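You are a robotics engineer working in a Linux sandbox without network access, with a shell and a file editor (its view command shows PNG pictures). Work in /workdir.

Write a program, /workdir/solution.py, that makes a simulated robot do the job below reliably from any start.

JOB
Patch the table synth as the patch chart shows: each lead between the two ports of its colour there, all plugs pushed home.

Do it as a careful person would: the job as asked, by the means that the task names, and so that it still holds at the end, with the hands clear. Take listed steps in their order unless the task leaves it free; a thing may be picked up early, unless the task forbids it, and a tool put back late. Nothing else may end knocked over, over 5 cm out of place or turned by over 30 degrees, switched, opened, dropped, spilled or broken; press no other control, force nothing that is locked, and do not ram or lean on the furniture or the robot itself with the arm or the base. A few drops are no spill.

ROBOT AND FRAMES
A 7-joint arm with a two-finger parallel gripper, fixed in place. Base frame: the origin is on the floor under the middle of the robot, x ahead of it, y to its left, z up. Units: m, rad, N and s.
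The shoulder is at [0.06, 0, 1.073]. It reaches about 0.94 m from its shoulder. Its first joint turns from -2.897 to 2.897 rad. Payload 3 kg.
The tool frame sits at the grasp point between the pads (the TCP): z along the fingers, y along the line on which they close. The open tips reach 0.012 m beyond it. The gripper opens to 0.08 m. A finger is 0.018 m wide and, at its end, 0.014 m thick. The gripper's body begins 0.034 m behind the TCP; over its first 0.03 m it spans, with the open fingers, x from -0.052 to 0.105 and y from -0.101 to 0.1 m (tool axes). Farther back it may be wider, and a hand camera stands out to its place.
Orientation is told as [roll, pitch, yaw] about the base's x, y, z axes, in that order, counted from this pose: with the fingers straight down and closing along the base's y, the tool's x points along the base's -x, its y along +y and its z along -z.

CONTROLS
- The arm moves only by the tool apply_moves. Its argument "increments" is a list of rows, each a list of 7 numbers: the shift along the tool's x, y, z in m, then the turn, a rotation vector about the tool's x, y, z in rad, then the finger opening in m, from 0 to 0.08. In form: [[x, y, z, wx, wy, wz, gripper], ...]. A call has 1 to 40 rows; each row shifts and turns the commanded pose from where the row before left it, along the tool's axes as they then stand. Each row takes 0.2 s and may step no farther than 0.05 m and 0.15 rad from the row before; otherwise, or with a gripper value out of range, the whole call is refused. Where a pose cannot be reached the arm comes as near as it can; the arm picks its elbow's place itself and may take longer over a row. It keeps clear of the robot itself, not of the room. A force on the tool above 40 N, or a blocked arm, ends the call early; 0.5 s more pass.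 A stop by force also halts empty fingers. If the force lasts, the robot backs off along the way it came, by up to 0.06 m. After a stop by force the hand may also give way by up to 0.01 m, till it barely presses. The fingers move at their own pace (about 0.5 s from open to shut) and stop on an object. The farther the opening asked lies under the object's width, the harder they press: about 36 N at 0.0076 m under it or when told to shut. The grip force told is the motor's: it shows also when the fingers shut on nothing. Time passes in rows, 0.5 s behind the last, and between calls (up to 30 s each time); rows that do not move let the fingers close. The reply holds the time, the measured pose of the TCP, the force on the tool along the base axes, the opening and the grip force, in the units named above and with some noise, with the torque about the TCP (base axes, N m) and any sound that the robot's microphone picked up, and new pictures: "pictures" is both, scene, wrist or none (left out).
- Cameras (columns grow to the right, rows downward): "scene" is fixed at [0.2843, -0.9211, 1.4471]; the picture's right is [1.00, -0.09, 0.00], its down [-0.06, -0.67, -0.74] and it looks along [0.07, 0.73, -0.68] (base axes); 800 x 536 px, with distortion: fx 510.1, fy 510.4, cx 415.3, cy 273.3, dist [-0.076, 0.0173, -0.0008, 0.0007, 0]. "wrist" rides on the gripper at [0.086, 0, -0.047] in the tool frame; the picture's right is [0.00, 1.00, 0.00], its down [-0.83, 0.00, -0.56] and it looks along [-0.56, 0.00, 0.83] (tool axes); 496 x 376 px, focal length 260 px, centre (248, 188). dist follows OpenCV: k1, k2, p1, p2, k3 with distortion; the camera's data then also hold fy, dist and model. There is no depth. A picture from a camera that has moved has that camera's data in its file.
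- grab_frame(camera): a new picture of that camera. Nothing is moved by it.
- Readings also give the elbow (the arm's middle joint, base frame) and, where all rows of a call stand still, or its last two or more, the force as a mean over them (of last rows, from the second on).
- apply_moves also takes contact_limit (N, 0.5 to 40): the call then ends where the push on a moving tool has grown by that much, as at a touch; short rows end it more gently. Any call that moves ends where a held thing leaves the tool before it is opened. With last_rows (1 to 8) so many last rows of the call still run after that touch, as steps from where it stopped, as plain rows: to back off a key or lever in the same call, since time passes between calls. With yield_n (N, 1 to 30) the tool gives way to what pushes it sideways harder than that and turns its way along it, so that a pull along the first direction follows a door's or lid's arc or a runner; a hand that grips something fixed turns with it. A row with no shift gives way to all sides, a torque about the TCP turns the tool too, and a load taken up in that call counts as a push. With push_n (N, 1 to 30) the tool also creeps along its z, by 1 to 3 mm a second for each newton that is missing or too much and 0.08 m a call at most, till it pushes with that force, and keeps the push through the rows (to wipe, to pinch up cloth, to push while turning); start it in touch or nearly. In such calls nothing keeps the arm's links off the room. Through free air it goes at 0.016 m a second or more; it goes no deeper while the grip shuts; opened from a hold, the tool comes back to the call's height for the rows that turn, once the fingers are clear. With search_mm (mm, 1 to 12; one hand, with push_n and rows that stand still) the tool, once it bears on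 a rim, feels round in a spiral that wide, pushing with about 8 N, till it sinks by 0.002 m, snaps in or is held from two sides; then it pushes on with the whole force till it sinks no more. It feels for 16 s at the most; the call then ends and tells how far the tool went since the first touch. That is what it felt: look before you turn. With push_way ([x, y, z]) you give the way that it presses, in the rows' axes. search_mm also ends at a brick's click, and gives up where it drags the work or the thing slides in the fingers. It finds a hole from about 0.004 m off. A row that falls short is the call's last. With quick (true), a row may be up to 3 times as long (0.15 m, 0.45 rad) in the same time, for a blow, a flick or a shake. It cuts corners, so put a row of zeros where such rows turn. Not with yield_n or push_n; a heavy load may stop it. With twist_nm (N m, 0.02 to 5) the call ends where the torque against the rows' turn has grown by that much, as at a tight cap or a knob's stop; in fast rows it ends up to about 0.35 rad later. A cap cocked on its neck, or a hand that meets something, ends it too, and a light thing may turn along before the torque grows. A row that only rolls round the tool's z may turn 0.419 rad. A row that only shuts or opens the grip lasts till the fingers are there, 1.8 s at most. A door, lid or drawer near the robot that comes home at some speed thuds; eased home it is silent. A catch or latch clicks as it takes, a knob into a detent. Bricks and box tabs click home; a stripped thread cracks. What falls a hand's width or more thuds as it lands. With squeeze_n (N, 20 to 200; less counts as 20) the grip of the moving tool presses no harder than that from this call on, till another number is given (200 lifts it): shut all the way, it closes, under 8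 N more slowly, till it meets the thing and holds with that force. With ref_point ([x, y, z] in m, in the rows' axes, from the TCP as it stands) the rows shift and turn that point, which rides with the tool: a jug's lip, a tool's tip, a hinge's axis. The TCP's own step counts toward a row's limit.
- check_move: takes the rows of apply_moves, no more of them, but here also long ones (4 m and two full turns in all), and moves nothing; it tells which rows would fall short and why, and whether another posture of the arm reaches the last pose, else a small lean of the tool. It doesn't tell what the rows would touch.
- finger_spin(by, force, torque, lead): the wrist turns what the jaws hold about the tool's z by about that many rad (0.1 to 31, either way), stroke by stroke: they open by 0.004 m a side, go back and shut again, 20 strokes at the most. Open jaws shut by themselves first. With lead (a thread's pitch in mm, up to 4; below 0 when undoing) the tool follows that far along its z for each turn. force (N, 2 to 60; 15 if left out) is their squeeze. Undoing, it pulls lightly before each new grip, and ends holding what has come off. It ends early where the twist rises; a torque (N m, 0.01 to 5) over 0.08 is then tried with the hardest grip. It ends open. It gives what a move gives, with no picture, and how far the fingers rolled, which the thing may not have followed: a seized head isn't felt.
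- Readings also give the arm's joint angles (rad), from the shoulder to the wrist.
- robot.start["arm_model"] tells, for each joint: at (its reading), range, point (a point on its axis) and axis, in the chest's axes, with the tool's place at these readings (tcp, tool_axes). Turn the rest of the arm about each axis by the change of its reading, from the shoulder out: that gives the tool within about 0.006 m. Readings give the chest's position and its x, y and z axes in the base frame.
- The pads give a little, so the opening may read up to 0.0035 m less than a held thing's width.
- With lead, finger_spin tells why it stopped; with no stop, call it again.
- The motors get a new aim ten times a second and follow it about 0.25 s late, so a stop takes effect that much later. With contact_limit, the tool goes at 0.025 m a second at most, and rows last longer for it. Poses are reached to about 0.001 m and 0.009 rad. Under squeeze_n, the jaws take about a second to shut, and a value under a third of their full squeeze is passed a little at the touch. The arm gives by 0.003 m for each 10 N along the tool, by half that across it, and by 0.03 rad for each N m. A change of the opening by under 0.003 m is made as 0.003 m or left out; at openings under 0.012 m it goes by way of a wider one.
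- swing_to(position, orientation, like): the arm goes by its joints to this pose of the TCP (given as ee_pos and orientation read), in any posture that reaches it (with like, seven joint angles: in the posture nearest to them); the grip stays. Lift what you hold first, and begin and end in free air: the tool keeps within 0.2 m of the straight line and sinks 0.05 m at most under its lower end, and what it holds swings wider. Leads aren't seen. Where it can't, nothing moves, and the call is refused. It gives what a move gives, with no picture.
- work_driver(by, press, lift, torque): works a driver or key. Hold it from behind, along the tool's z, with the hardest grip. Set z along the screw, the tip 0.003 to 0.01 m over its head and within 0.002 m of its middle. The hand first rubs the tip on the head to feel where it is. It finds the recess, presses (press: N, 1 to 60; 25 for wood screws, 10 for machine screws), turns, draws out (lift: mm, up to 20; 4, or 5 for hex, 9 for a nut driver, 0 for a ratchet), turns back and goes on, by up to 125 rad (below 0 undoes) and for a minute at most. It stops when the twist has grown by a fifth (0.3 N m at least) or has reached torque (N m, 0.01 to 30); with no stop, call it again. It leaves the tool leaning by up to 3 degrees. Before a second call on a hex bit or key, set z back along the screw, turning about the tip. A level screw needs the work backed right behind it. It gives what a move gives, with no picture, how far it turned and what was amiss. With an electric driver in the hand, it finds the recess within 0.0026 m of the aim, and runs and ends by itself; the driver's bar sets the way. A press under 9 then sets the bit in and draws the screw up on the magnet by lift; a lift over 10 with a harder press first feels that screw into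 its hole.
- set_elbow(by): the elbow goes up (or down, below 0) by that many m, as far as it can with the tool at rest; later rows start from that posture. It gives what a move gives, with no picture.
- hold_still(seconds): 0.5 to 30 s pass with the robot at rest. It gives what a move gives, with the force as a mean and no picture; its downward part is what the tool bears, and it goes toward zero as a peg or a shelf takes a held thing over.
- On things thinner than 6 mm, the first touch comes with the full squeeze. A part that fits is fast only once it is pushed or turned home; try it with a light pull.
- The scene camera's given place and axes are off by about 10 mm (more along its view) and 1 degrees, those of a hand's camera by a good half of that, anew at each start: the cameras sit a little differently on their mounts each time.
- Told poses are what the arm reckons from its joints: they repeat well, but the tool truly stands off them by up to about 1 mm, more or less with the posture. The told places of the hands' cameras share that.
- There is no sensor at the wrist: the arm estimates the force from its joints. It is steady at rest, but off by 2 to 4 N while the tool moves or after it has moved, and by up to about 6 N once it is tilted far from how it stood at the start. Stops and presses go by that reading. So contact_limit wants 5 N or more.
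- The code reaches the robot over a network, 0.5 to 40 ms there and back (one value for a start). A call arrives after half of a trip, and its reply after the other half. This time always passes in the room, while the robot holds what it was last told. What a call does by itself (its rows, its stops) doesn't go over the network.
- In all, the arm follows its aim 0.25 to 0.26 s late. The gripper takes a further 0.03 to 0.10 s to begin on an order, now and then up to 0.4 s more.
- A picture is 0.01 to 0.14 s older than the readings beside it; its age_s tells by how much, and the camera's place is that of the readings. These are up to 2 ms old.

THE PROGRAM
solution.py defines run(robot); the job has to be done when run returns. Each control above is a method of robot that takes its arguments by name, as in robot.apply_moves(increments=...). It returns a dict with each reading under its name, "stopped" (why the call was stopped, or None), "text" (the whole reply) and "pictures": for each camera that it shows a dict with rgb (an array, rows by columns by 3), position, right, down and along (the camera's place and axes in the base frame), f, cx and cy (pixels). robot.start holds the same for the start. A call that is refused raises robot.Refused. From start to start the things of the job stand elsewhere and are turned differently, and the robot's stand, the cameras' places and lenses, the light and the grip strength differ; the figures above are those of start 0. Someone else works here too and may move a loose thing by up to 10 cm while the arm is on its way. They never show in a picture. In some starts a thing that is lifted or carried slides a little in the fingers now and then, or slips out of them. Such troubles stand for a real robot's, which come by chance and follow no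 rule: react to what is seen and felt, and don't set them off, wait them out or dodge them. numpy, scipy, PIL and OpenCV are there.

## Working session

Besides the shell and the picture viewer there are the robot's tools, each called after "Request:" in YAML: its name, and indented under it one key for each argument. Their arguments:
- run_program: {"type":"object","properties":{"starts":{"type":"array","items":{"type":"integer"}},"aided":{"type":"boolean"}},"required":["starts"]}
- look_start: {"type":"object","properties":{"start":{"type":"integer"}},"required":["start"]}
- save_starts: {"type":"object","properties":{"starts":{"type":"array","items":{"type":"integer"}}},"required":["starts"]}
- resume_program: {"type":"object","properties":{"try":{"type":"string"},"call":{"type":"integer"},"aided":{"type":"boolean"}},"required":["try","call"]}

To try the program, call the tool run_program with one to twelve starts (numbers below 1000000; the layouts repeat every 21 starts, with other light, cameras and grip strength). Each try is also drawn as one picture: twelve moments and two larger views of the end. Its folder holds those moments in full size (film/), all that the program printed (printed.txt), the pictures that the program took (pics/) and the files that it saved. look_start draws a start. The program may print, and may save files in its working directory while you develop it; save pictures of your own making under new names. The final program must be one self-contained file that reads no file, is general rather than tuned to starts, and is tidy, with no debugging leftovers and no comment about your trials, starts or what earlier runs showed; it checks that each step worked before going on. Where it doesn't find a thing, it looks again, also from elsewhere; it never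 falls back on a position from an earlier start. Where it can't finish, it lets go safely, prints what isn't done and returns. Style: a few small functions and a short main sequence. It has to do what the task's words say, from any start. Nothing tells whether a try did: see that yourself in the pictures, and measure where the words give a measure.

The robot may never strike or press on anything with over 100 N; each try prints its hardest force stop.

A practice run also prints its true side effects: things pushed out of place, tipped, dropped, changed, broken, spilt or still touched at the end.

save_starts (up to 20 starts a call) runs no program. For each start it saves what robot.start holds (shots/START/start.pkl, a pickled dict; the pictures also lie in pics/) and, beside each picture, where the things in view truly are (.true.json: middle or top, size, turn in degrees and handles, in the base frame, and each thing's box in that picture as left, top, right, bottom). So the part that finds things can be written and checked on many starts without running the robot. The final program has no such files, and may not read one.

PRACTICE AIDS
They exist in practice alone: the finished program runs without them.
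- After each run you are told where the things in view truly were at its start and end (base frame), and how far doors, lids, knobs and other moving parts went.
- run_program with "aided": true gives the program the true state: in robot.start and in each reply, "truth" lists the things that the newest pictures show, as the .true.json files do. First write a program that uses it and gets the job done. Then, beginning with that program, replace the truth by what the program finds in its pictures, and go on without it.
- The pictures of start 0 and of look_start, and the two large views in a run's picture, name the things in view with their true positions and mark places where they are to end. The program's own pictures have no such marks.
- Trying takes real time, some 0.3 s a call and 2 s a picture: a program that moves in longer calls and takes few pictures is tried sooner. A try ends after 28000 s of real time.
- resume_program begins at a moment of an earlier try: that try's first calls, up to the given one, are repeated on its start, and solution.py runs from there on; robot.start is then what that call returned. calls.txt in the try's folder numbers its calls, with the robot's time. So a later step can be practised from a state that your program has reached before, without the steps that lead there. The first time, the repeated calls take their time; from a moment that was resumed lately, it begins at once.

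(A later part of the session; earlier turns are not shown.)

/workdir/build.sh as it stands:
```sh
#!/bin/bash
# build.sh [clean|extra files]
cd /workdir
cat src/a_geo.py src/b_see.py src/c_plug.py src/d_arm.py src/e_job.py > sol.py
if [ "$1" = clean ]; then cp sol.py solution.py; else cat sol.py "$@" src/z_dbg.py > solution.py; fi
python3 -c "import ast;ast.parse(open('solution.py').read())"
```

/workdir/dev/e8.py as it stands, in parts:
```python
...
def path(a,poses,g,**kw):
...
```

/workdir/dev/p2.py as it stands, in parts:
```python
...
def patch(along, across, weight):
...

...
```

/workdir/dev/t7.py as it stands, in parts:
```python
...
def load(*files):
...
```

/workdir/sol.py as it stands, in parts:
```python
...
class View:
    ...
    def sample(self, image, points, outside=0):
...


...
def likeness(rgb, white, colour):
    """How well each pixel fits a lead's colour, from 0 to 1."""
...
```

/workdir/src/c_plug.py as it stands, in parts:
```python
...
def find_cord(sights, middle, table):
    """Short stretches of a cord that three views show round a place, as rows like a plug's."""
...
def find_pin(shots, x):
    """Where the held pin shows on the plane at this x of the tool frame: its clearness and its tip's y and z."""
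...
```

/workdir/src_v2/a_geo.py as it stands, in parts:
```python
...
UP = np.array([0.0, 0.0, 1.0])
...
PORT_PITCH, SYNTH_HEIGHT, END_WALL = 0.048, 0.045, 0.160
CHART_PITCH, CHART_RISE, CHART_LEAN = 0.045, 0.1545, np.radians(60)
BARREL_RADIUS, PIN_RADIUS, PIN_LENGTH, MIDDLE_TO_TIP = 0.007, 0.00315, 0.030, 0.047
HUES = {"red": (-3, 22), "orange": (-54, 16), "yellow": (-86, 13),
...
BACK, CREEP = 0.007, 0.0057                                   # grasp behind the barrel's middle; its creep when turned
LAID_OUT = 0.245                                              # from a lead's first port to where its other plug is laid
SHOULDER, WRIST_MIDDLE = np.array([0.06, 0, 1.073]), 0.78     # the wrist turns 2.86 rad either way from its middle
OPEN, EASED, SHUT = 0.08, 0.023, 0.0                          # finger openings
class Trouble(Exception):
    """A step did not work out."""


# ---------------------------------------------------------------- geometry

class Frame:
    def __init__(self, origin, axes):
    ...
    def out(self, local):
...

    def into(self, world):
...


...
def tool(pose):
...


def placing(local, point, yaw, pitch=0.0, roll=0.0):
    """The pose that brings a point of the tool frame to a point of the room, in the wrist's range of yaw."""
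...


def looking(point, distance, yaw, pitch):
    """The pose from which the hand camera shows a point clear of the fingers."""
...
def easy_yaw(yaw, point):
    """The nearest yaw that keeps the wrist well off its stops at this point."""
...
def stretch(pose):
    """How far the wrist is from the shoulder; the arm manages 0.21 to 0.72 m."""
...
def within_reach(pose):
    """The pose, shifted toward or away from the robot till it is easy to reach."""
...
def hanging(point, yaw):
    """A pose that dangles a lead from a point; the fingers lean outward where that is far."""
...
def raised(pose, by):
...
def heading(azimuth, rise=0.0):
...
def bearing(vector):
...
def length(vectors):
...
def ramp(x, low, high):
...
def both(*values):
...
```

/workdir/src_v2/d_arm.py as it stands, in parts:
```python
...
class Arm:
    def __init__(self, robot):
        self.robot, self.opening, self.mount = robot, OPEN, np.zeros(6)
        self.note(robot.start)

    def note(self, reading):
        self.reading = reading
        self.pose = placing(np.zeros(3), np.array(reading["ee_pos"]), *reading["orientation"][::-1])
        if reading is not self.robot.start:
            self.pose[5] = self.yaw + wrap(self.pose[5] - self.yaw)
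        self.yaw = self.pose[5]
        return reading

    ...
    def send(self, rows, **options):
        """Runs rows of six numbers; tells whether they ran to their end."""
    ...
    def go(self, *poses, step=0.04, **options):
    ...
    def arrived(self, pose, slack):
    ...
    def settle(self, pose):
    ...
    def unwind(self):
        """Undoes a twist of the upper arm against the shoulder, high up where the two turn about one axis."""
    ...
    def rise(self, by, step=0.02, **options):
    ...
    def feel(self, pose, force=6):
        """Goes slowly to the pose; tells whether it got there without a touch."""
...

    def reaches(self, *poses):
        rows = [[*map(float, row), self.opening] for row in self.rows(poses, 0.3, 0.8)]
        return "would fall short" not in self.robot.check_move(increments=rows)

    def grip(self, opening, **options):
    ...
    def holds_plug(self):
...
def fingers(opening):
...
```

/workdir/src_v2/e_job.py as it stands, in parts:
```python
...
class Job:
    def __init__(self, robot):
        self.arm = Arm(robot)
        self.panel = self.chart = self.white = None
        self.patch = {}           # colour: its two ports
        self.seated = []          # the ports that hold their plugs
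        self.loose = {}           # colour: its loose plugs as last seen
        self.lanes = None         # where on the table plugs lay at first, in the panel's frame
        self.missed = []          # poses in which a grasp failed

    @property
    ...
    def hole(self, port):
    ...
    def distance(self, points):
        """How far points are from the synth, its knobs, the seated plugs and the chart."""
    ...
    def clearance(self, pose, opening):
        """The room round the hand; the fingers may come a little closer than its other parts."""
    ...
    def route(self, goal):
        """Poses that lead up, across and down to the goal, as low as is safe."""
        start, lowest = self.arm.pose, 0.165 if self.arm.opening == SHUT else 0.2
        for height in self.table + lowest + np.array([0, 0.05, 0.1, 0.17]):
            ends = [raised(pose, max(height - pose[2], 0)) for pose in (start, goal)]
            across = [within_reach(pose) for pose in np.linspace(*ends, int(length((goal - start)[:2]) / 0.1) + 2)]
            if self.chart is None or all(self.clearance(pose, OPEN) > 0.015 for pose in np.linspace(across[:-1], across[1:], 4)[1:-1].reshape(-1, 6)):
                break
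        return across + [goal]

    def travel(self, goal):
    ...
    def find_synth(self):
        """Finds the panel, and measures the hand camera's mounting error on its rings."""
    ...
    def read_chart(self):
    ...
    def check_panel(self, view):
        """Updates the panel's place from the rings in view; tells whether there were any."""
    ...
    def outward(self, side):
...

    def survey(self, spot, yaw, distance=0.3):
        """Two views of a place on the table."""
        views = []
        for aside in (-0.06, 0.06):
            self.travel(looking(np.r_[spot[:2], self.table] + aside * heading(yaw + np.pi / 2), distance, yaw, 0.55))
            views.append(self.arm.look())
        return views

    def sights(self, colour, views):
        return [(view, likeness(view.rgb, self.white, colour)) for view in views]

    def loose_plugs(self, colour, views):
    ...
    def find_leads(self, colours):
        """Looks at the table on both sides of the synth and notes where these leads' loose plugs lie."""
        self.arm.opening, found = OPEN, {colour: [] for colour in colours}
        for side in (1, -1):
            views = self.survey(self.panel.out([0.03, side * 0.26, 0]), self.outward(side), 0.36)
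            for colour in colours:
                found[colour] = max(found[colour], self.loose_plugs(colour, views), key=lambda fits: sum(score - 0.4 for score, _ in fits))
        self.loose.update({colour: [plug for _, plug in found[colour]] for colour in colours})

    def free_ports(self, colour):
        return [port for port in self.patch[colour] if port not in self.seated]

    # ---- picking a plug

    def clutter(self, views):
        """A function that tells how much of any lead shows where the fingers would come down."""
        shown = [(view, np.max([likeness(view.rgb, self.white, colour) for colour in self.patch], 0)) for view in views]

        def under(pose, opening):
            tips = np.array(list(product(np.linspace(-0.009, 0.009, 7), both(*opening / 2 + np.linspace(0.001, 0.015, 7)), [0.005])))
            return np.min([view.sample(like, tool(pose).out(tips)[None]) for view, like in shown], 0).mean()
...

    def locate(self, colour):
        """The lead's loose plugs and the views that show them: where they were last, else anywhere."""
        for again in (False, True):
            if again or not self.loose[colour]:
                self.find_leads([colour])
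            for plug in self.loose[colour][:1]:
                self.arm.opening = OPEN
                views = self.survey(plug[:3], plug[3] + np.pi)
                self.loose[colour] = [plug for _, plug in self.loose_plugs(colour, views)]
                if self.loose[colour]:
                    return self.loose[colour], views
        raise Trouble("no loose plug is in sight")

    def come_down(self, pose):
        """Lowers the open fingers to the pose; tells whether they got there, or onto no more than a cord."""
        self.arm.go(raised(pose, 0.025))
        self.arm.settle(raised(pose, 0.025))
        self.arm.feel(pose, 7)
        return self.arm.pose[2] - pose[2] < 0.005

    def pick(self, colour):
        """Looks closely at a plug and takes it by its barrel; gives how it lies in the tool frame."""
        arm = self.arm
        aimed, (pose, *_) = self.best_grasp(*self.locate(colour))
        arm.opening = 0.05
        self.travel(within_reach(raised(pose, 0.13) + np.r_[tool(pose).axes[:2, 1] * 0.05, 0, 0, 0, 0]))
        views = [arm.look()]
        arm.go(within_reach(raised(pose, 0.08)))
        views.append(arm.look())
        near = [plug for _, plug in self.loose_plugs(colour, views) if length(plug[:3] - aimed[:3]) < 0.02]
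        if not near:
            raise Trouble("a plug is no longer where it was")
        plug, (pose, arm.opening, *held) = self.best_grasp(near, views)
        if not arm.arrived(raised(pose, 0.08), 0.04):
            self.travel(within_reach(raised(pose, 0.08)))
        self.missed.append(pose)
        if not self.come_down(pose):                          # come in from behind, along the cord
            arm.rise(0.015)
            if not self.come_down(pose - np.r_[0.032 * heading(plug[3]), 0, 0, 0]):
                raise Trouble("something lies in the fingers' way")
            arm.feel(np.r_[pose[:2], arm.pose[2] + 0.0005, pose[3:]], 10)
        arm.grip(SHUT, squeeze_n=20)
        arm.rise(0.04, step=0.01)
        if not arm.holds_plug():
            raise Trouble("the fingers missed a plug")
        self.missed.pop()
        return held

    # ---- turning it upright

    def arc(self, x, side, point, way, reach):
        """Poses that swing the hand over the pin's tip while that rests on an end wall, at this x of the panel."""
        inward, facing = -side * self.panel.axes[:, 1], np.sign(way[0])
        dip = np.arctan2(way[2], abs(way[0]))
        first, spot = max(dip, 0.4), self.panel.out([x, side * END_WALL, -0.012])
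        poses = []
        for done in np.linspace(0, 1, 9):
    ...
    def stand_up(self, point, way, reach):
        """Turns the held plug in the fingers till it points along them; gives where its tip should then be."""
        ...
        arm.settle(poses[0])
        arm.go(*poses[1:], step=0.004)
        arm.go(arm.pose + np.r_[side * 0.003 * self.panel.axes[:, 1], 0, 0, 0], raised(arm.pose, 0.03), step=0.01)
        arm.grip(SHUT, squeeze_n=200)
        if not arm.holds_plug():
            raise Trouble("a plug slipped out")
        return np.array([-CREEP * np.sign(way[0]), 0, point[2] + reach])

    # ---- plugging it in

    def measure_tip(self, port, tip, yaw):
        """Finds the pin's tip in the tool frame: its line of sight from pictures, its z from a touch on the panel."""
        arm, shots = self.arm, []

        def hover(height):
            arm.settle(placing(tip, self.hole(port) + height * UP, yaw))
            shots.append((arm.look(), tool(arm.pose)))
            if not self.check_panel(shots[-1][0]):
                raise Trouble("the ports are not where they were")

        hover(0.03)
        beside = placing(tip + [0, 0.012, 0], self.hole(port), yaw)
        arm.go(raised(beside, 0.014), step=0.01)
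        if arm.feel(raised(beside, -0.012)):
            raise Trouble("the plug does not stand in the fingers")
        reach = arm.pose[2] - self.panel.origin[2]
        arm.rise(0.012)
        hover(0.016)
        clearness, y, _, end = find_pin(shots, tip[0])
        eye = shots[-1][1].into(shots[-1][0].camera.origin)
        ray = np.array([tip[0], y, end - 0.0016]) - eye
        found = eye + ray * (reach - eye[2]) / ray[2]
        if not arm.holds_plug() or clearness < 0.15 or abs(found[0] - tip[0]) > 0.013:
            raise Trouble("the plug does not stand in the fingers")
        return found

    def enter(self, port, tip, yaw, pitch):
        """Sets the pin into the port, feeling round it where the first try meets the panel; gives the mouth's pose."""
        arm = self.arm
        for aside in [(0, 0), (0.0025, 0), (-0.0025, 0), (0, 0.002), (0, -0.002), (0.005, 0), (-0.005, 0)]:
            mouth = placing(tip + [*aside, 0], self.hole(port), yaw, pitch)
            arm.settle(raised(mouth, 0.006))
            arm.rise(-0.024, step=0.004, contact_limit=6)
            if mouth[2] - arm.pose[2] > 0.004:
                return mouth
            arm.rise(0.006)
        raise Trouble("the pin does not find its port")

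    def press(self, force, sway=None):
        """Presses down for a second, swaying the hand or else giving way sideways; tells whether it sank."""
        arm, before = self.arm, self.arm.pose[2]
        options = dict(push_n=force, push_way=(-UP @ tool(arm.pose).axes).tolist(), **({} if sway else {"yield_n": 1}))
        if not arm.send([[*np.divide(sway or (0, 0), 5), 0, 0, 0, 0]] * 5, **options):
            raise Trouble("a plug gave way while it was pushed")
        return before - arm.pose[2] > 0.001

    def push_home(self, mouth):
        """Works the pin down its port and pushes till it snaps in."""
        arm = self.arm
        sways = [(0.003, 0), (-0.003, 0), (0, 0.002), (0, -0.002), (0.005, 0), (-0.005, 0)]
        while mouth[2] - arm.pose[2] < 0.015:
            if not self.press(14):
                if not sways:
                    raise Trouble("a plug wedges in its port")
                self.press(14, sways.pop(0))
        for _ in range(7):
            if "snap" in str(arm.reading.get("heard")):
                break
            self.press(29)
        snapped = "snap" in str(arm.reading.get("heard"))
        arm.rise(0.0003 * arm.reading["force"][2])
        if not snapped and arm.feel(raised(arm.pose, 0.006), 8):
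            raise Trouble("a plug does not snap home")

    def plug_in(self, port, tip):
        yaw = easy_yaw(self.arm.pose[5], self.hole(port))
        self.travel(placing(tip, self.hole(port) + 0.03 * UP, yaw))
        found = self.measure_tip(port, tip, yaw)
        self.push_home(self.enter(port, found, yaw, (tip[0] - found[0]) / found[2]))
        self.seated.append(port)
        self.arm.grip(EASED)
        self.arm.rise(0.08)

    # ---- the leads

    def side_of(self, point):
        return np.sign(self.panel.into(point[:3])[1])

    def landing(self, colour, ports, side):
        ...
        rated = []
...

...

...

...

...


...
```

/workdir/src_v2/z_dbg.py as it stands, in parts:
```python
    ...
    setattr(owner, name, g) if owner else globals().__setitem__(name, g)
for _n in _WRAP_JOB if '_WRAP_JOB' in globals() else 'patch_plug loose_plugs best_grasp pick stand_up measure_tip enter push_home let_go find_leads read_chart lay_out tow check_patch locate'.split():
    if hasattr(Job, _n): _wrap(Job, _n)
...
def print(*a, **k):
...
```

View /workdir/v/a.png

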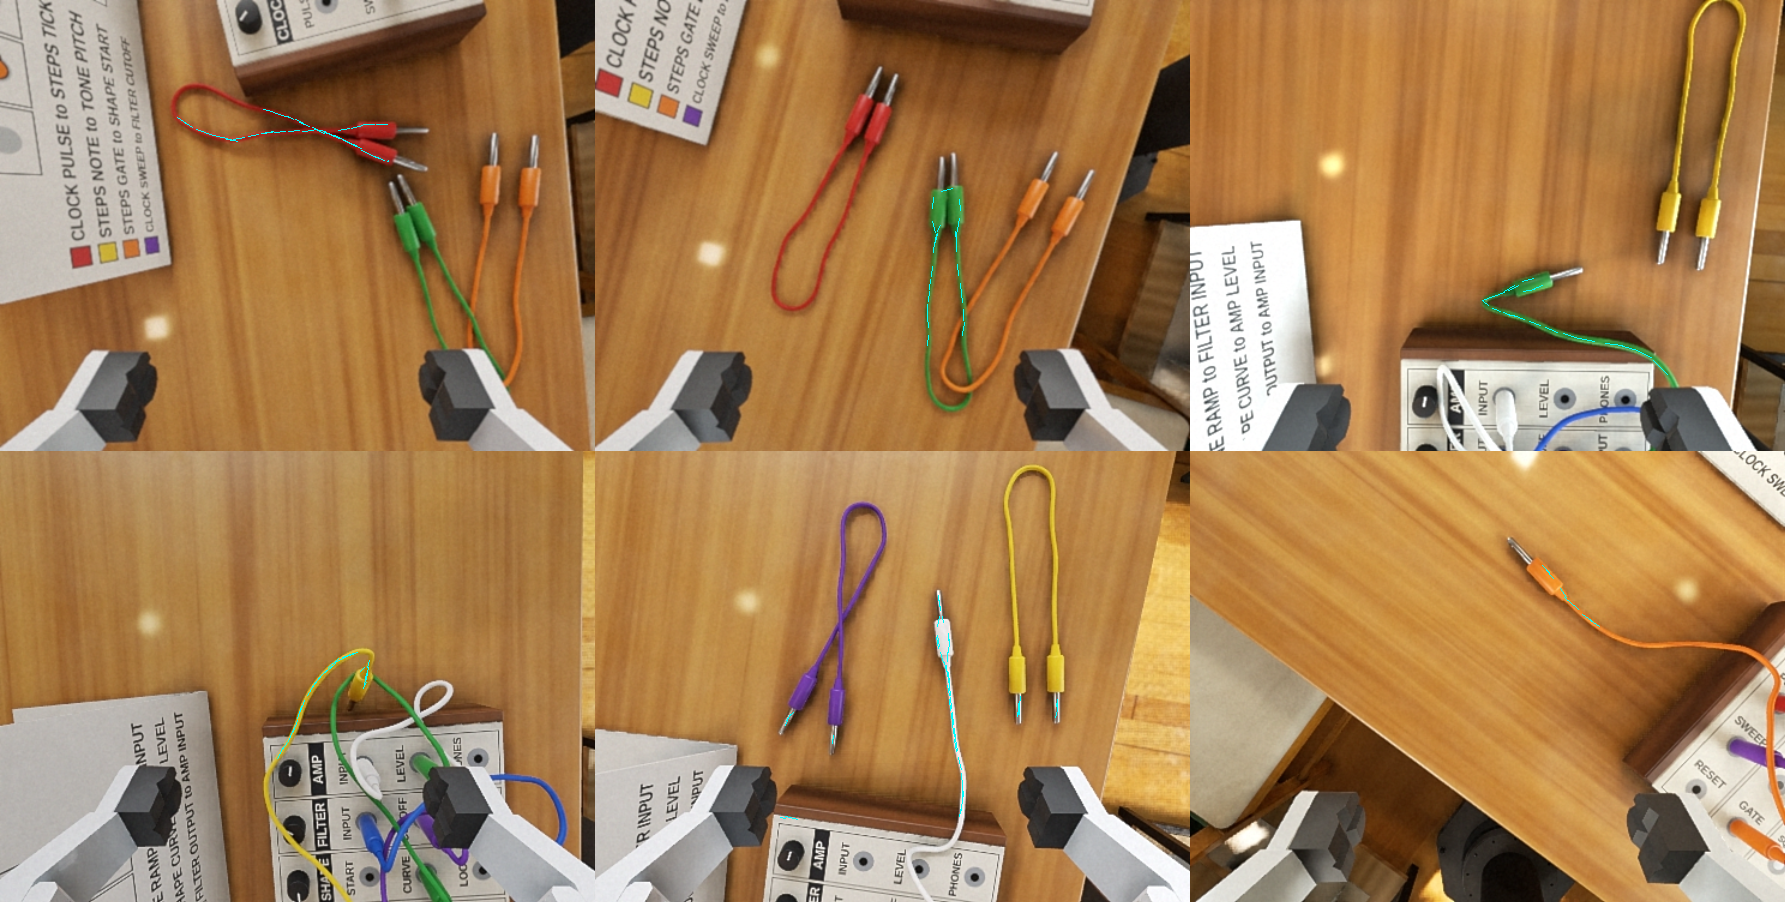

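```bash
cd /workdir && python3 - <<'E'
def sub(path, old, new, count=1):
    s=open(path).read(); assert old in s, (path, old[:60]); open(path,'w').write(s.replace(old,new,count))
def between(path, a, b, new):
    s=open(path).read(); i=s.index(a); j=s.index(b,i) if b else len(s); open(path,'w').write(s[:i]+new+s[j:])
p='src/a_geo.py'
sub(p,'''    """A step did not work out."""
''','''    """A step did not work out."""


class Awkward(Trouble):
    """A plug cannot be taken where it lies."""
''')
sub(p,'''BARREL_RADIUS, PIN_RADIUS''','''CORD_LENGTH, BARREL_RADIUS, PIN_RADIUS''')
sub(p,'''PIN_LENGTH, MIDDLE_TO_TIP = 0.007, 0.00315, 0.030, 0.047''','''MIDDLE_TO_TIP = 0.36, 0.007, 0.00315, 0.047''')
p='src/d_arm.py'
sub(p,'''self.robot, self.opening, self.mount = robot, OPEN, np.zeros(6)''','''self.robot, self.opening, self.mount, self.snapped = robot, OPEN, np.zeros(6), False''')
sub(p,'''        self.reading = reading
''','''        self.reading = reading
        self.snapped |= "snap" in str(reading.get("heard"))
''')
sub(p,'''    def reaches(self''','''    def press(self, force, sway=None):
        """Presses down for a second, swaying the hand or else giving way sideways; tells whether it sank."""
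        before = self.pose[2]
        options = dict(push_n=force, push_way=(-UP @ tool(self.pose).axes).tolist(), **({} if sway else {"yield_n": 1}))
        self.send([[*np.divide(sway or (0, 0), 5), 0, 0, 0, 0]] * 5, **options)
        return before - self.pose[2] > 0.001

    def ease(self):
        self.rise(0.0003 * max(self.reading["force"][2], 0))

    def reaches(self''')
p='src/e_job.py'
sub(p,'''        self.missed = []          # poses in which a grasp failed
''','''        self.missed = []          # poses in which a grasp failed
''')
sub(p,'''        start, lowest = self.arm.pose, 0.165 if self.arm.opening == SHUT else 0.2
        for height in self.table + lowest + np.array([0, 0.05, 0.1, 0.17]):''','''        start = self.arm.pose
        for height in self.table + np.array([0.21, 0.26, 0.31, 0.37]):''')
between(p,'    def survey(','    def sights(','''    def survey(self, spot, yaw, distance=0.3, stands=((-0.06, 0.55), (0.06, 0.55))):
        """Views of a place on the table, from stands given as a shift sideways and a pitch."""
        self.arm.opening, views = OPEN, []
        for aside, pitch in stands:
            pose = looking(np.r_[spot[:2], self.table] + aside * heading(yaw + np.pi / 2), distance, yaw, pitch)
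            while self.clearance(pose, OPEN) < 0.025:
                pose = within_reach(raised(pose, 0.02))
            self.travel(pose)
            views.append(self.arm.look())
        return views

''')
sub(p,'''        self.arm.opening, found = OPEN, {colour: [] for colour in colours}''','''        found = {colour: [] for colour in colours}''')
between(p,'    # ---- picking a plug','    # ---- turning it upright','''    def locate(self, colour):
        """The lead's loose plugs and the views that show them: where they were last, else anywhere."""
        for again in (False, True):
            if again or not self.loose[colour]:
                self.find_leads([colour])
            for plug in self.loose[colour][:1]:
                views = self.survey(plug[:3], plug[3] + np.pi)
                self.loose[colour] = [plug for _, plug in self.loose_plugs(colour, views)]
                if self.loose[colour]:
                    return self.loose[colour], views
        raise Awkward("no loose plug is in sight")

    # ---- taking hold

    def clutter(self, views):
        """A function that tells how much of the loose leads shows where the fingers would come down."""
        colours = [colour for colour in self.patch if colour != "white" or self.free_ports(colour)]
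        shown = [(view, np.max([likeness(view.rgb, self.white, colour) for colour in colours], 0)) for view in views]

        def under(pose, opening):
            tips = np.array(list(product(np.linspace(-0.009, 0.009, 7), both(*opening / 2 + np.linspace(0.001, 0.015, 7)), [0.005])))
            return np.min([view.sample(like, tool(pose).out(tips)[None]) for view, like in shown], 0).mean()
        return under

    def best_grasp(self, grasps, views, crowded):
        """The reachable one of (cost, pose, opening, ...) that costs least, with clutter and lack of room counted in."""
        under, rated = self.clutter(views), []
        for cost, pose, opening, *rest in sorted(grasps, key=lambda grasp: grasp[0]):
            if len(rated) > 9 and cost > rated[9][0]:
                break
            shifted = [(under(other, opening) + 5 * abs(aside), other) for aside in (0, -0.0025, 0.0025)
                       for other in [pose + np.r_[aside * tool(pose).axes[:, 1], 0, 0, 0]]]
            crowding, pose = min(shifted, key=lambda choice: choice[0])
            room = self.clearance(pose, opening)
            cost += 8 * crowding + ramp(room, 0.014, 0.004) + sum(2 * ramp(length((pose - other)[:3]), 0.02, 0) for other in self.missed)
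            cost += 4 * ramp(abs(pose[5] - easy_yaw(pose[5], pose[:3])), 0.35, 0.75) + 2 * ramp(abs(stretch(pose) - 0.475), 0.2, 0.245)
            if room > 0.004 and crowding < crowded:
                rated = sorted(rated + [(cost, pose, opening, *rest)], key=lambda grasp: grasp[0])
        for _, pose, *rest in rated[:16]:
            if self.arm.reaches(*self.route(pose)):
                return pose, *rest
        raise Awkward("there is no room for the fingers")

    def take(self, pose, sink=0.0):
        """Lowers the fingers to the pose, and by as much farther as they are free to sink, and shuts them gently."""
        arm = self.arm
        if not arm.arrived(raised(pose, 0.08), 0.04):
            self.travel(within_reach(raised(pose, 0.08)))
        self.missed.append(pose)
        arm.go(raised(pose, 0.025))
        arm.settle(raised(pose, 0.025))
        arm.feel(raised(pose, -sink), 7)
        if arm.pose[2] - pose[2] > 0.005:
            raise Awkward("something lies in the fingers' way")
        arm.grip(SHUT, squeeze_n=20)

    def pick(self, colour):
        """Looks closely at a plug and takes it by its barrel; gives how it lies in the tool frame."""
        arm = self.arm
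        plugs, views = self.locate(colour)
        pose, _, aimed, _ = self.best_grasp(plug_grasps(plugs), views, 0.2)
        arm.opening = 0.05
        self.travel(within_reach(raised(pose, 0.13) + np.r_[tool(pose).axes[:2, 1] * 0.05, 0, 0, 0, 0]))
        views = [arm.look()]
        arm.go(within_reach(raised(pose, 0.08)))
        views.append(arm.look())
        near = [plug for _, plug in self.loose_plugs(colour, views) if length(plug[:3] - aimed[:3]) < 0.02]
        if not near:
            raise Trouble("a plug is no longer where it was")
        pose, arm.opening, _, held = self.best_grasp(plug_grasps(near), views, 0.2)
        self.take(pose)
        arm.rise(0.04, step=0.01)
        if not arm.holds_plug():
            raise Trouble("the fingers missed a plug")
        self.missed.pop()
        return held

''')
between(p,'    # ---- plugging it in',None,'''    # ---- plugging it in

    def measure_tip(self, port, tip, yaw):
        """Finds the pin's tip in the tool frame: its line of sight from pictures, its z from a touch on the panel.

        On the way the pin circles the port, so that no cord stays under the plug's shoulder.
        """
        arm, shots = self.arm, []

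        def over(height, aside=0.0, angle=np.pi / 2):
            return placing(tip + aside * heading(angle), self.hole(port) + height * UP, yaw)

        def look():
            shots.append((arm.look(), tool(arm.pose)))
            if not self.check_panel(shots[-1][0]):
                raise Trouble("the ports are not where they were")

        self.travel(over(0.1, -0.012))
        look()
        arm.go(over(0.06))
        look()
        arm.go(over(0.016, 0.012), step=0.01)
        if arm.feel(over(-0.018, 0.012)):
            raise Trouble("a plug does not stand in the fingers")
        tip = np.array([tip[0], 0, arm.pose[2] - self.panel.origin[2]])
        circle = [over(0.0025, self.sweep, angle) for angle in np.linspace(0.5, 2.5, 9) * np.pi]
        arm.go(*circle, over(0.0025), over(0.014), step=0.01)
        arm.settle(over(0.014))
        look()
        clearness, y, end = find_pin(shots, tip[0])
        eye = shots[-1][1].into(shots[-1][0].camera.origin)
        ray = np.array([tip[0], y, end - 0.0016]) - eye
        found = eye + ray * (tip[2] - eye[2]) / ray[2]
        if not arm.holds_plug() or clearness < 0.15 or abs(found[0] - tip[0]) > 0.018:
            raise Trouble("a plug does not stand in the fingers")
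        return found

    def enter(self, port, tip, yaw, pitch):
        """Sets the pin into the port, feeling round it where the first try meets the panel; gives the mouth's height."""
        arm = self.arm
        for aside in [(0, 0), (0.0025, 0), (-0.0025, 0), (0, 0.002), (0, -0.002)]:
            mouth = placing(tip + [*aside, 0], self.hole(port), yaw, pitch)
            arm.settle(raised(mouth, 0.006))
            arm.rise(-0.024, step=0.004, contact_limit=6)
            if mouth[2] - arm.pose[2] > 0.004:
                return mouth[2]
            arm.rise(0.006)

    def push_home(self, mouth):
        """Works the pin down its port and pushes till it snaps in; else draws it out again."""
        arm = self.arm
        sways = [(0.003, 0), (-0.003, 0), (0, 0.002), (0, -0.002), (0.005, 0), (-0.005, 0)]
        while sways and mouth - arm.pose[2] < 0.015:
            if not arm.press(14):
                arm.press(14, sways.pop(0))
        for sway in (None, None, None, (0.002, 0), (-0.004, 0), None, None):
            if not arm.snapped and 0.015 <= mouth - arm.pose[2] < 0.038:
                arm.press(29, sway)
        arm.ease()
        if not arm.snapped:
            arm.ease()
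            arm.snapped = not arm.feel(np.r_[arm.pose[:2], mouth + 0.005, arm.pose[3:]], 14) and mouth - arm.pose[2] > 0.025

    def plug_in(self, port, tip):
        arm = self.arm
        arm.snapped, yaw = False, easy_yaw(arm.pose[5], self.hole(port))
        for self.sweep in (0.011, 0.018, 0.018):
            found = self.measure_tip(port, tip, yaw)
            mouth = self.enter(port, found, yaw, (tip[0] - found[0]) / found[2])
            if mouth:
                self.push_home(mouth)
            if arm.snapped:
                self.seated.append(port)
                arm.grip(EASED)
                arm.rise(0.08)
                return
        raise Trouble("a plug does not go home")

    # ---- laying leads on the table

    def side_of(self, point):
        return np.sign(self.panel.into(point[:3])[1])

    def landing(self, ports, side, skip=None):
        """A rating, a port and the freest place within a cord's reach of it to lay a plug that comes from this side."""
        others = np.array([plug[:3] - heading(plug[3]) * back for colour, plugs in self.loose.items() if colour != skip
                           for plug in plugs for back in np.arange(-0.05, 0.2, 0.01)] + [np.zeros(3)])
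        rated = []
        for port, to, aside in product(ports, (1, -1), np.linspace(-0.6, 0.6, 19)):
            way, lanes = heading(self.outward(to) + aside), np.r_[self.lanes[self.lanes[:, 1] * to > 0, 0], -0.02, 0.08]
            spot = np.r_[self.hole(port)[:2], self.table] + LAID_OUT * way
            (x, y, _), radius = self.panel.into(spot), length((spot - SHOULDER)[:2])
            room = length(others[:, None] - spot - np.linspace(-0.03, 0.09, 7)[:, None] * way).min()
            faults = [0.1 * abs(x - lanes.mean()), 0.3 * max(radius - 0.66, 0.38 - radius, 0), 0.015 * (to != side),
                      2 * max(lanes.min() + 0.08 - x, x - lanes.max(), 0), 0.5 * max(to * y - END_WALL - 0.16, 0),
                      max(0.11 - self.distance(spot + 0.03 * UP), 0)]
            rated.append((min(room, 0.08) - sum(faults), port, spot))
        return max(rated, key=lambda rating: rating[0])

    def laying(self, port, spot, hang, yaw):
        """Poses that lift a plug, whose tip hangs so far under the fingers, and lay it on the spot, tail toward the port."""
        start, way = self.arm.pose, heading(bearing(spot - self.hole(port)))
        foot, anchor, side = spot + 0.065 * way, self.hole(port) + 0.06 * UP, self.side_of(start)
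        beside = side == self.side_of(spot) and abs(self.panel.into(start[:3])[1]) > END_WALL
        top = np.r_[start[:2], self.table + hang + (0.06 if beside else 0.19)]
        top += heading(self.outward(side)) * 0.1 * (hang == CORD_LENGTH)
        points = [*np.linspace(top, np.r_[foot[:2], top[2]], 4), foot + (hang + 0.03) * UP]
        points += [foot + 0.96 * hang * (UP * np.cos(angle) - way * np.sin(angle)) for angle in np.linspace(0.1, 1, 6)]
        if port in self.seated:
            points = [anchor + (point - anchor) * min(1, (CORD_LENGTH + 0.04 - hang) / length(point - anchor)) for point in points]
        yaws = np.interp(range(len(points)), (0, 3), (start[5], hanging(foot, yaw)[5]))
        return [pose for pose in map(hanging, points, yaws) if self.clearance(pose, EASED) > 0.005]

    def lay_out(self, colour):
        """Lets the held lead's other plug down on a free place; gives the port for the held one."""
        arm = self.arm
        _, port, spot = self.landing(self.patch[colour], self.side_of(arm.pose), colour)
        yaw = bearing(spot - self.hole(port))
        poses = self.laying(port, spot, CORD_LENGTH, yaw)
        self.loose[colour] = [np.r_[spot, yaw, 0]]
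        if not (arm.go(*poses[:5], step=0.03) and arm.go(poses[5], step=0.006) and arm.go(*poses[6:], step=0.02)):
            raise Trouble("a plug slipped out")
        return port

    def put_down(self, colour, hang=0.065, twist=0.0):
        """Lays the plug that is in or near the fingers on a free place, and lets go."""
        arm, side = self.arm, self.side_of(self.arm.pose)
        if arm.opening == SHUT and arm.reading["gripper_width"] > 0.001:
            ports = [port for port in self.patch[colour] if port in self.seated] or [(1, 1) if side > 0 else (4, 1)]
            _, port, spot = self.landing(ports, side)
            yaw = bearing(spot - self.hole(port))
            self.loose[colour] = [np.r_[spot, yaw, 0]]
            for pose in self.laying(port, spot, hang, yaw + twist):
                arm.go(pose, step=0.005, contact_limit=10, squeeze_n=20)
        arm.grip(0.03)
        arm.rise(0.1)

    def tow(self, colour):
        """Takes a lead by its cord, near a plug that cannot be grasped where it lies, and lays that plug elsewhere."""
        ends = [plug[:3] for plug in self.loose[colour]]
        middle = (ends + [self.hole(port) for port in self.patch[colour] if port in self.seated] + [self.panel.origin])[0]
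        views = self.survey(middle, self.outward(self.side_of(middle)), 0.33, ((-0.07, 0.6), (0.07, 0.6), (0, 0.15)))
        parts = [plug[:3] + heading(*plug[3:]) * ahead for plugs in self.loose.values() for plug in plugs for ahead in (-0.01, 0.01, 0.03)]
        pieces = [piece for piece in find_cord(self.sights(colour, views), middle, self.table)
                  if self.distance(piece[:3]) > 0 and all(length(piece[:3] - part) > 0.022 for part in parts)]
        ends = ends or sorted((piece[:3] for piece in pieces), key=lambda point: length(point - middle))[-1:]
        floors = [self.table + SYNTH_HEIGHT * (self.distance(np.r_[piece[:2], self.table]) < 0.015) for piece in pieces]
        pose, self.arm.opening, hang, twist = self.best_grasp(cord_grasps(pieces, floors, ends), views, 1)
        self.take(pose, 0.005)
        if self.arm.reading["gripper_width"] < 0.001:
            raise Trouble("the fingers missed a cord")
        self.put_down(colour, hang, twist)

    # ---- one plug after the other

    def next_lead(self, colours):
        """The lead that is half done, else the one whose second plug would find the most room."""
        def room(colour):
            if len(self.free_ports(colour)) == 1:
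                return 1
            return self.landing(self.patch[colour], self.side_of(self.loose[colour][0]), colour)[0] if self.loose[colour] else -1
        return max(colours, key=room)

    def patch_plug(self, colour):
        self.arm.unwind()
        tip = self.stand_up(*self.pick(colour))
        ports = self.free_ports(colour)
        self.plug_in(self.lay_out(colour) if len(ports) == 2 else ports[0], tip)
        if len(ports) == 1:
            self.loose[colour] = []

    def attempt(self, step, colour):
        """Runs a step; after a trouble, frees the hand and makes sure of the synth's place. Gives the trouble."""
        try:
            step(colour)
        except Trouble as trouble:
            print(f"{colour}: {trouble}")
            self.put_down(colour)
            if not self.check_panel(self.survey(self.panel.origin, self.panel.yaw, 0.33, [(0, 0.4)])[0]):
                self.find_synth()
            return trouble


def run(robot):
    job = Job(robot)
    job.find_synth()
    job.read_chart()
    job.find_leads(job.patch)
    job.lanes = job.panel.into([plug[:3] for plugs in job.loose.values() for plug in plugs])
    failures = dict.fromkeys(job.patch, 0)
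    while colours := [colour for colour in job.patch if job.free_ports(colour) and failures[colour] < 4]:
        colour = job.next_lead(colours)
        trouble = job.attempt(job.patch_plug, colour)
        failures[colour] += bool(trouble)
        if isinstance(trouble, Awkward):
            job.attempt(job.tow, colour)
    job.travel(looking(job.panel.origin, 0.35, job.panel.yaw, 0.4))
    print("not done:", {colour: job.free_ports(colour) for colour in job.patch if job.free_ports(colour)})
''')
# sweep as an argument
sub(p,'def measure_tip(self, port, tip, yaw):','def measure_tip(self, port, tip, yaw, sweep):')
sub(p,'self.sweep, angle','sweep, angle'); sub(p,'for self.sweep in','for sweep in'); sub(p,'self.measure_tip(port, tip, yaw)','self.measure_tip(port, tip, yaw, sweep)')
p='src/d_arm.py'
s=open(p).read().rstrip('\n')+'''


def standing(pose, opening, height):
    """The pose, raised or lowered till the fingers' lowest point is at this height."""
    return raised(pose, height - tool(pose).out(fingers(opening))[:, 2].min())


def plug_grasps(plugs):
    """Ways to take plugs, as (cost, pose, opening, plug, (held point, pin's way, held point to tip))."""
    for plug, flip, pitch, roll, skew, back in product(plugs, (0, 1), (0.35, 0.17, 0, -0.17), (0, -0.1, 0.1), (0, *both(0.25, 0.5)), (BACK, -0.003)):
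        way, opening = heading(plug[3], plug[4]), EASED + 0.018 * abs(skew)
        point = plug[:3] - back * way
        pose = standing(placing(np.zeros(3), point, plug[3] + np.pi * (1 - flip) + skew, pitch, roll), opening, point[2] - BARREL_RADIUS + 0.0015)
        held_way = (way @ tool(pose).axes) * [1, 0, 1]
        dip = np.arctan2(held_way[2], abs(held_way[0]))
        if dip > -0.1:
            cost = flip + abs(dip - 0.35) + 4 * abs(roll) + 2.5 * abs(skew) + 60 * abs(back - BACK)
            yield cost, pose, opening, plug, (tool(pose).into(point) * [1, 0, 1], held_way / length(held_way), MIDDLE_TO_TIP + back)


def cord_grasps(pieces, floors, ends):
    """Ways to pinch a cord near one of its ends, as (cost, pose, opening, length that will hang, hand's yaw on the end)."""
    for (piece, floor), flip, pitch, roll in product(zip(pieces, floors), (0, 1), (0, 0.3, -0.3), (0, 0.3, -0.3)):
        gap = min((end - piece[:3] for end in ends), key=length)
        azimuth = piece[3] + np.pi * (gap @ heading(piece[3], piece[4]) < 0)
        pose = placing(np.zeros(3), piece[:3], azimuth + np.pi * flip, pitch, roll)
        if roll == 0 or piece[2] > floor + 0.02:
            cost = 15 * abs(length(gap) - 0.055) + abs(piece[4]) + abs(pitch) + abs(roll) + 0.3 * flip
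            yield cost, standing(pose, 0.014, max(piece[2] - 0.008, floor + 0.0015)), 0.014, length(gap) + 0.055, np.pi * flip


'''
open(p,'w').write(s)
E
sed -i "s/'patch_plug loose_plugs best_grasp pick stand_up measure_tip enter push_home let_go find_leads read_chart lay_out tow check_patch locate'/'patch_plug loose_plugs best_grasp pick stand_up measure_tip enter push_home put_down find_leads read_chart lay_out tow take locate'/" src/z_dbg.py; ./build.sh; cat > dev/t10.py <<'E'
import sys; sys.path.insert(0,'dev')
from t7 import *
import re
for d in sys.argv[1:]:
  for tag in ('locate','pick'):
    fs=sorted(glob.glob(d+f'/*_{tag}.pkl')); out=[]
    for a,b in zip(fs[::2],fs[1::2]):
        j,V,ps=load(a,b); c=ps[0]['colour']; plugs=[p for _,p in j.loose_plugs(c,V)]
        t=time.process_time()
        try: r=j.best_grasp(plug_grasps(plugs),V,1); out.append(f"{a.split('/')[-1][:3]}{c[:2]} {j.clutter(V)(r[0],r[1]):.2f}")
        except Trouble: out.append(a.split('/')[-1][:3]+' none')
    print(d,tag,' | '.join(out), round(time.process_time()-t,1))
E
python3 dev/t10.py runs/022_start*
```

```text
runs/022_start0 locate 011wh 0.00 | 017wh 0.03 | 023 none | 029 none | 033pu 0.01 | 039pu 0.02 | 045bl 0.00 | 051bl 0.00 | 057re 0.00 | 063re 0.00 | 069or 0.00 | 075or 0.00 | 081gr 0.00 | 087gr 0.01 | 093gr 0.01 | 097ye 0.00 | 103ye 0.00 | 109ye 0.00 0.6
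runs/022_start0 pick 013wh 0.00 | 019wh 0.01 | 031 none | 035pu 0.01 | 041pu 0.03 | 047bl 0.00 | 053bl 0.00 | 059re 0.00 | 065re 0.02 | 071or 0.00 | 077or 0.00 | 083gr 0.00 | 089gr 0.00 | 095gr 0.00 | 099ye 0.00 | 105ye 0.00 | 111ye 0.00 0.6
runs/022_start14 locate 011wh 0.00 | 017wh 0.00 | 023pu 0.02 | 029pu 0.11 | 035gr 0.00 | 041gr 0.00 | 047re 0.00 | 053re 0.00 | 059or 0.00 | 065or 0.00 | 071bl 0.00 | 077bl 0.00 | 083ye 0.00 | 089ye 0.00 | 095ye 0.10 0.6
runs/022_start14 pick 013wh 0.00 | 019wh 0.00 | 025pu 0.02 | 031pu 0.09 | 037gr 0.00 | 043gr 0.00 | 049re 0.00 | 055re 0.02 | 061or 0.00 | 067or 0.00 | 073bl 0.02 | 079bl 0.00 | 085ye 0.00 | 091ye 0.00 | 097ye 0.09 0.5
runs/022_start5 locate 011wh 0.00 | 017wh 0.00 | 023pu 0.02 | 029pu 0.00 | 035bl 0.01 | 041bl 0.00 | 047re 0.07 | 051re 0.14 | 055gr 0.22 | 059gr 0.00 | 063or 0.00 | 069or 0.00 | 075ye 0.00 | 081ye 0.00 0.4
runs/022_start5 pick 013wh 0.00 | 019wh 0.00 | 025pu 0.00 | 031pu 0.00 | 037bl 0.00 | 043bl 0.00 | 049re 0.12 | 053re 0.16 | 057gr 0.22 | 061gr 0.01 | 065or 0.00 | 071or 0.00 | 077ye 0.00 | 083ye 0.00 0.4
runs/022_start9 locate 011pu 0.00 | 017pu 0.00 | 023wh 0.00 | 029wh 0.00 | 035bl 0.01 | 041bl 0.00 | 047bl 0.00 | 053gr 0.00 | 059gr 0.00 | 065re 0.00 | 071re 0.00 | 077or 0.00 | 083or 0.00 | 089or 0.00 | 095ye 0.00 | 101ye 0.00 0.5
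runs/022_start9 pick 013pu 0.00 | 019pu 0.00 | 025wh 0.00 | 031wh 0.00 | 037bl 0.00 | 043bl 0.00 | 049bl 0.00 | 055gr 0.00 | 061gr 0.00 | 067re 0.00 | 073re 0.00 | 079or 0.00 | 085or 0.00 | 091or 0.00 | 097ye 0.00 | 103ye 0.00 0.5
```

```bash
cd /workdir && python3 - <<'E'
def sub(path, old, new, count=1):
    s=open(path).read(); assert old in s, (path, old[:60]); open(path,'w').write(s.replace(old,new,count))
def between(path, a, b, new):
    s=open(path).read(); i=s.index(a); j=s.index(b,i) if b else len(s); open(path,'w').write(s[:i]+new+s[j:])
p='src/e_job.py'
sub(p,'views, 0.2)','views, 0.13)',2)
between(p,'\n\ndef run(robot)',None,'''
    def look_round(self):
        self.find_synth()
        self.read_chart()
        self.find_leads(self.patch)
        self.lanes = self.panel.into(np.reshape([plug[:3] for plugs in self.loose.values() for plug in plugs], (-1, 3)))

    def patch_leads(self, colours):
        failures = dict.fromkeys(colours, 0)
        while waiting := [colour for colour in colours if self.free_ports(colour) and failures[colour] < 5]:
            colour = self.next_lead(waiting)
            trouble = self.attempt(self.patch_plug, colour)
            failures[colour] += bool(trouble)
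            if isinstance(trouble, Awkward):
                self.attempt(self.tow, colour)


def run(robot):
    job = Job(robot)
    job.look_round()
    job.patch_leads(job.patch)
    job.travel(looking(job.panel.origin, 0.35, job.panel.yaw, 0.4))
    print("not done:", {colour: job.free_ports(colour) for colour in job.patch if job.free_ports(colour)})
''')
E
python3 - <<'E'
import pickle
for s in range(21):
    d=pickle.load(open(f'/workdir/shots/{s}/start.pkl','rb')); print(s,d['ee_pos'],d['pictures']['scene']['position'],end=' | ')
E
cat > dev/x1.py <<'E'

import pickle as _p
def which(robot):
    pos=np.array(robot.start['pictures']['scene']['position'])
    return POS[min(POS, key=lambda k: length(np.array(k)-pos))]
def run(robot):
    job = Job(robot); n = which(robot)
    job.look_round(); arm = job.arm
    if n == 5:
        job.patch_leads(['green'])
    elif n == 0:      # second plug left to fall where it likes
        for c in ('blue',):
            tip = job.stand_up(*job.pick(c)); job.plug_in((4, 0), tip); job.loose[c] = []
            job.patch_leads([c])
    elif n == 9:      # lead dropped over the synth
        c = 'red'; job.pick(c); arm.rise(0.3); job.travel(np.r_[job.panel.out([0, 0.05, 0.15]), 0, 0, arm.pose[5]]); arm.grip(0.05)
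        job.patch_leads([c])
    elif n == 10:     # second plug dropped over the panel
        c = 'purple'; job.patch_plug(c); job.stand_up(*job.pick(c)); job.travel(np.r_[job.panel.out([0.02, -0.03, 0.13]), 0, 0, arm.pose[5]]); arm.grip(0.05)
        job.patch_leads([c])
    job.travel(looking(job.panel.origin, 0.35, job.panel.yaw, 0.4))
    print("not done:", job.seated)
E
python3 - <<'E' >> /workdir/dev/x1.py
import pickle
print('POS =',{tuple(float(x) for x in pickle.load(open(f'/workdir/shots/{s}/start.pkl','rb'))['pictures']['scene']['position']):s for s in range(21)})
E
./build.sh dev/x1.py
```

```text
0 [0.2316, -0.3387, 1.0216] [ 0.2843 -0.9211  1.4471] | 1 [0.2134, 0.3903, 1.0512] [ 0.1    -0.3943  1.6194] | 2 [0.5358, 0.0024, 1.0565] [ 0.3567 -0.6323  1.5062] | 3 [0.2402, -0.3253, 1.01] [0.0686 0.3347 1.5337] | 4 [0.1243, 0.4688, 1.0389] [ 0.7046 -1.1109  1.9686] | 5 [0.4781, 0.2669, 1.0219] [-0.5709  0.7517  1.7907] | 6 [0.4095, -0.1509, 1.0278] [-0.2338 -0.926   1.772 ] | 7 [0.2224, 0.3904, 1.0741] [ 0.6336 -0.3545  1.6388] | 8 [0.374, 0.1071, 1.0634] [ 0.0645 -0.6257  1.3865] | 9 [0.3504, 0.4366, 1.039] [-0.0952 -0.3603  1.458 ] | 10 [0.468, 0.1274, 1.043] [ 0.6193 -0.503   1.5752] | 11 [0.4205, 0.3224, 1.0822] [-0.3182  0.3557  1.4162] | 12 [0.3022, 0.3794, 0.9878] [-0.1788 -0.5622  1.7901] | 13 [0.4942, -0.129, 1.0632] [-0.1422  0.8113  1.5629] | 14 [0.4722, 0.1122, 1.0221] [ 0.0859 -0.7751  1.5897] | 15 [0.4104, -0.2599, 1.0063] [-0.0404  0.7912  1.669 ] | 16 [0.2055, 0.4964, 1.0026] [ 0.3379 -0.6071  1.9067] | 17 [0.4147, 0.2513, 1.0916] [ 0.2832 -1.0303  1.7549] | 18 [0.4557, 0.1665, 0.9955] [ 0.0566 -0.8889  1.4406] | 19 [0.4882, 0.0998, 0.9982] [-0.0424 -0.9696  1.8473] | 20 [0.4758, 0.2926, 1.0135] [-0.4315  0.5103  1.4614] | 
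```

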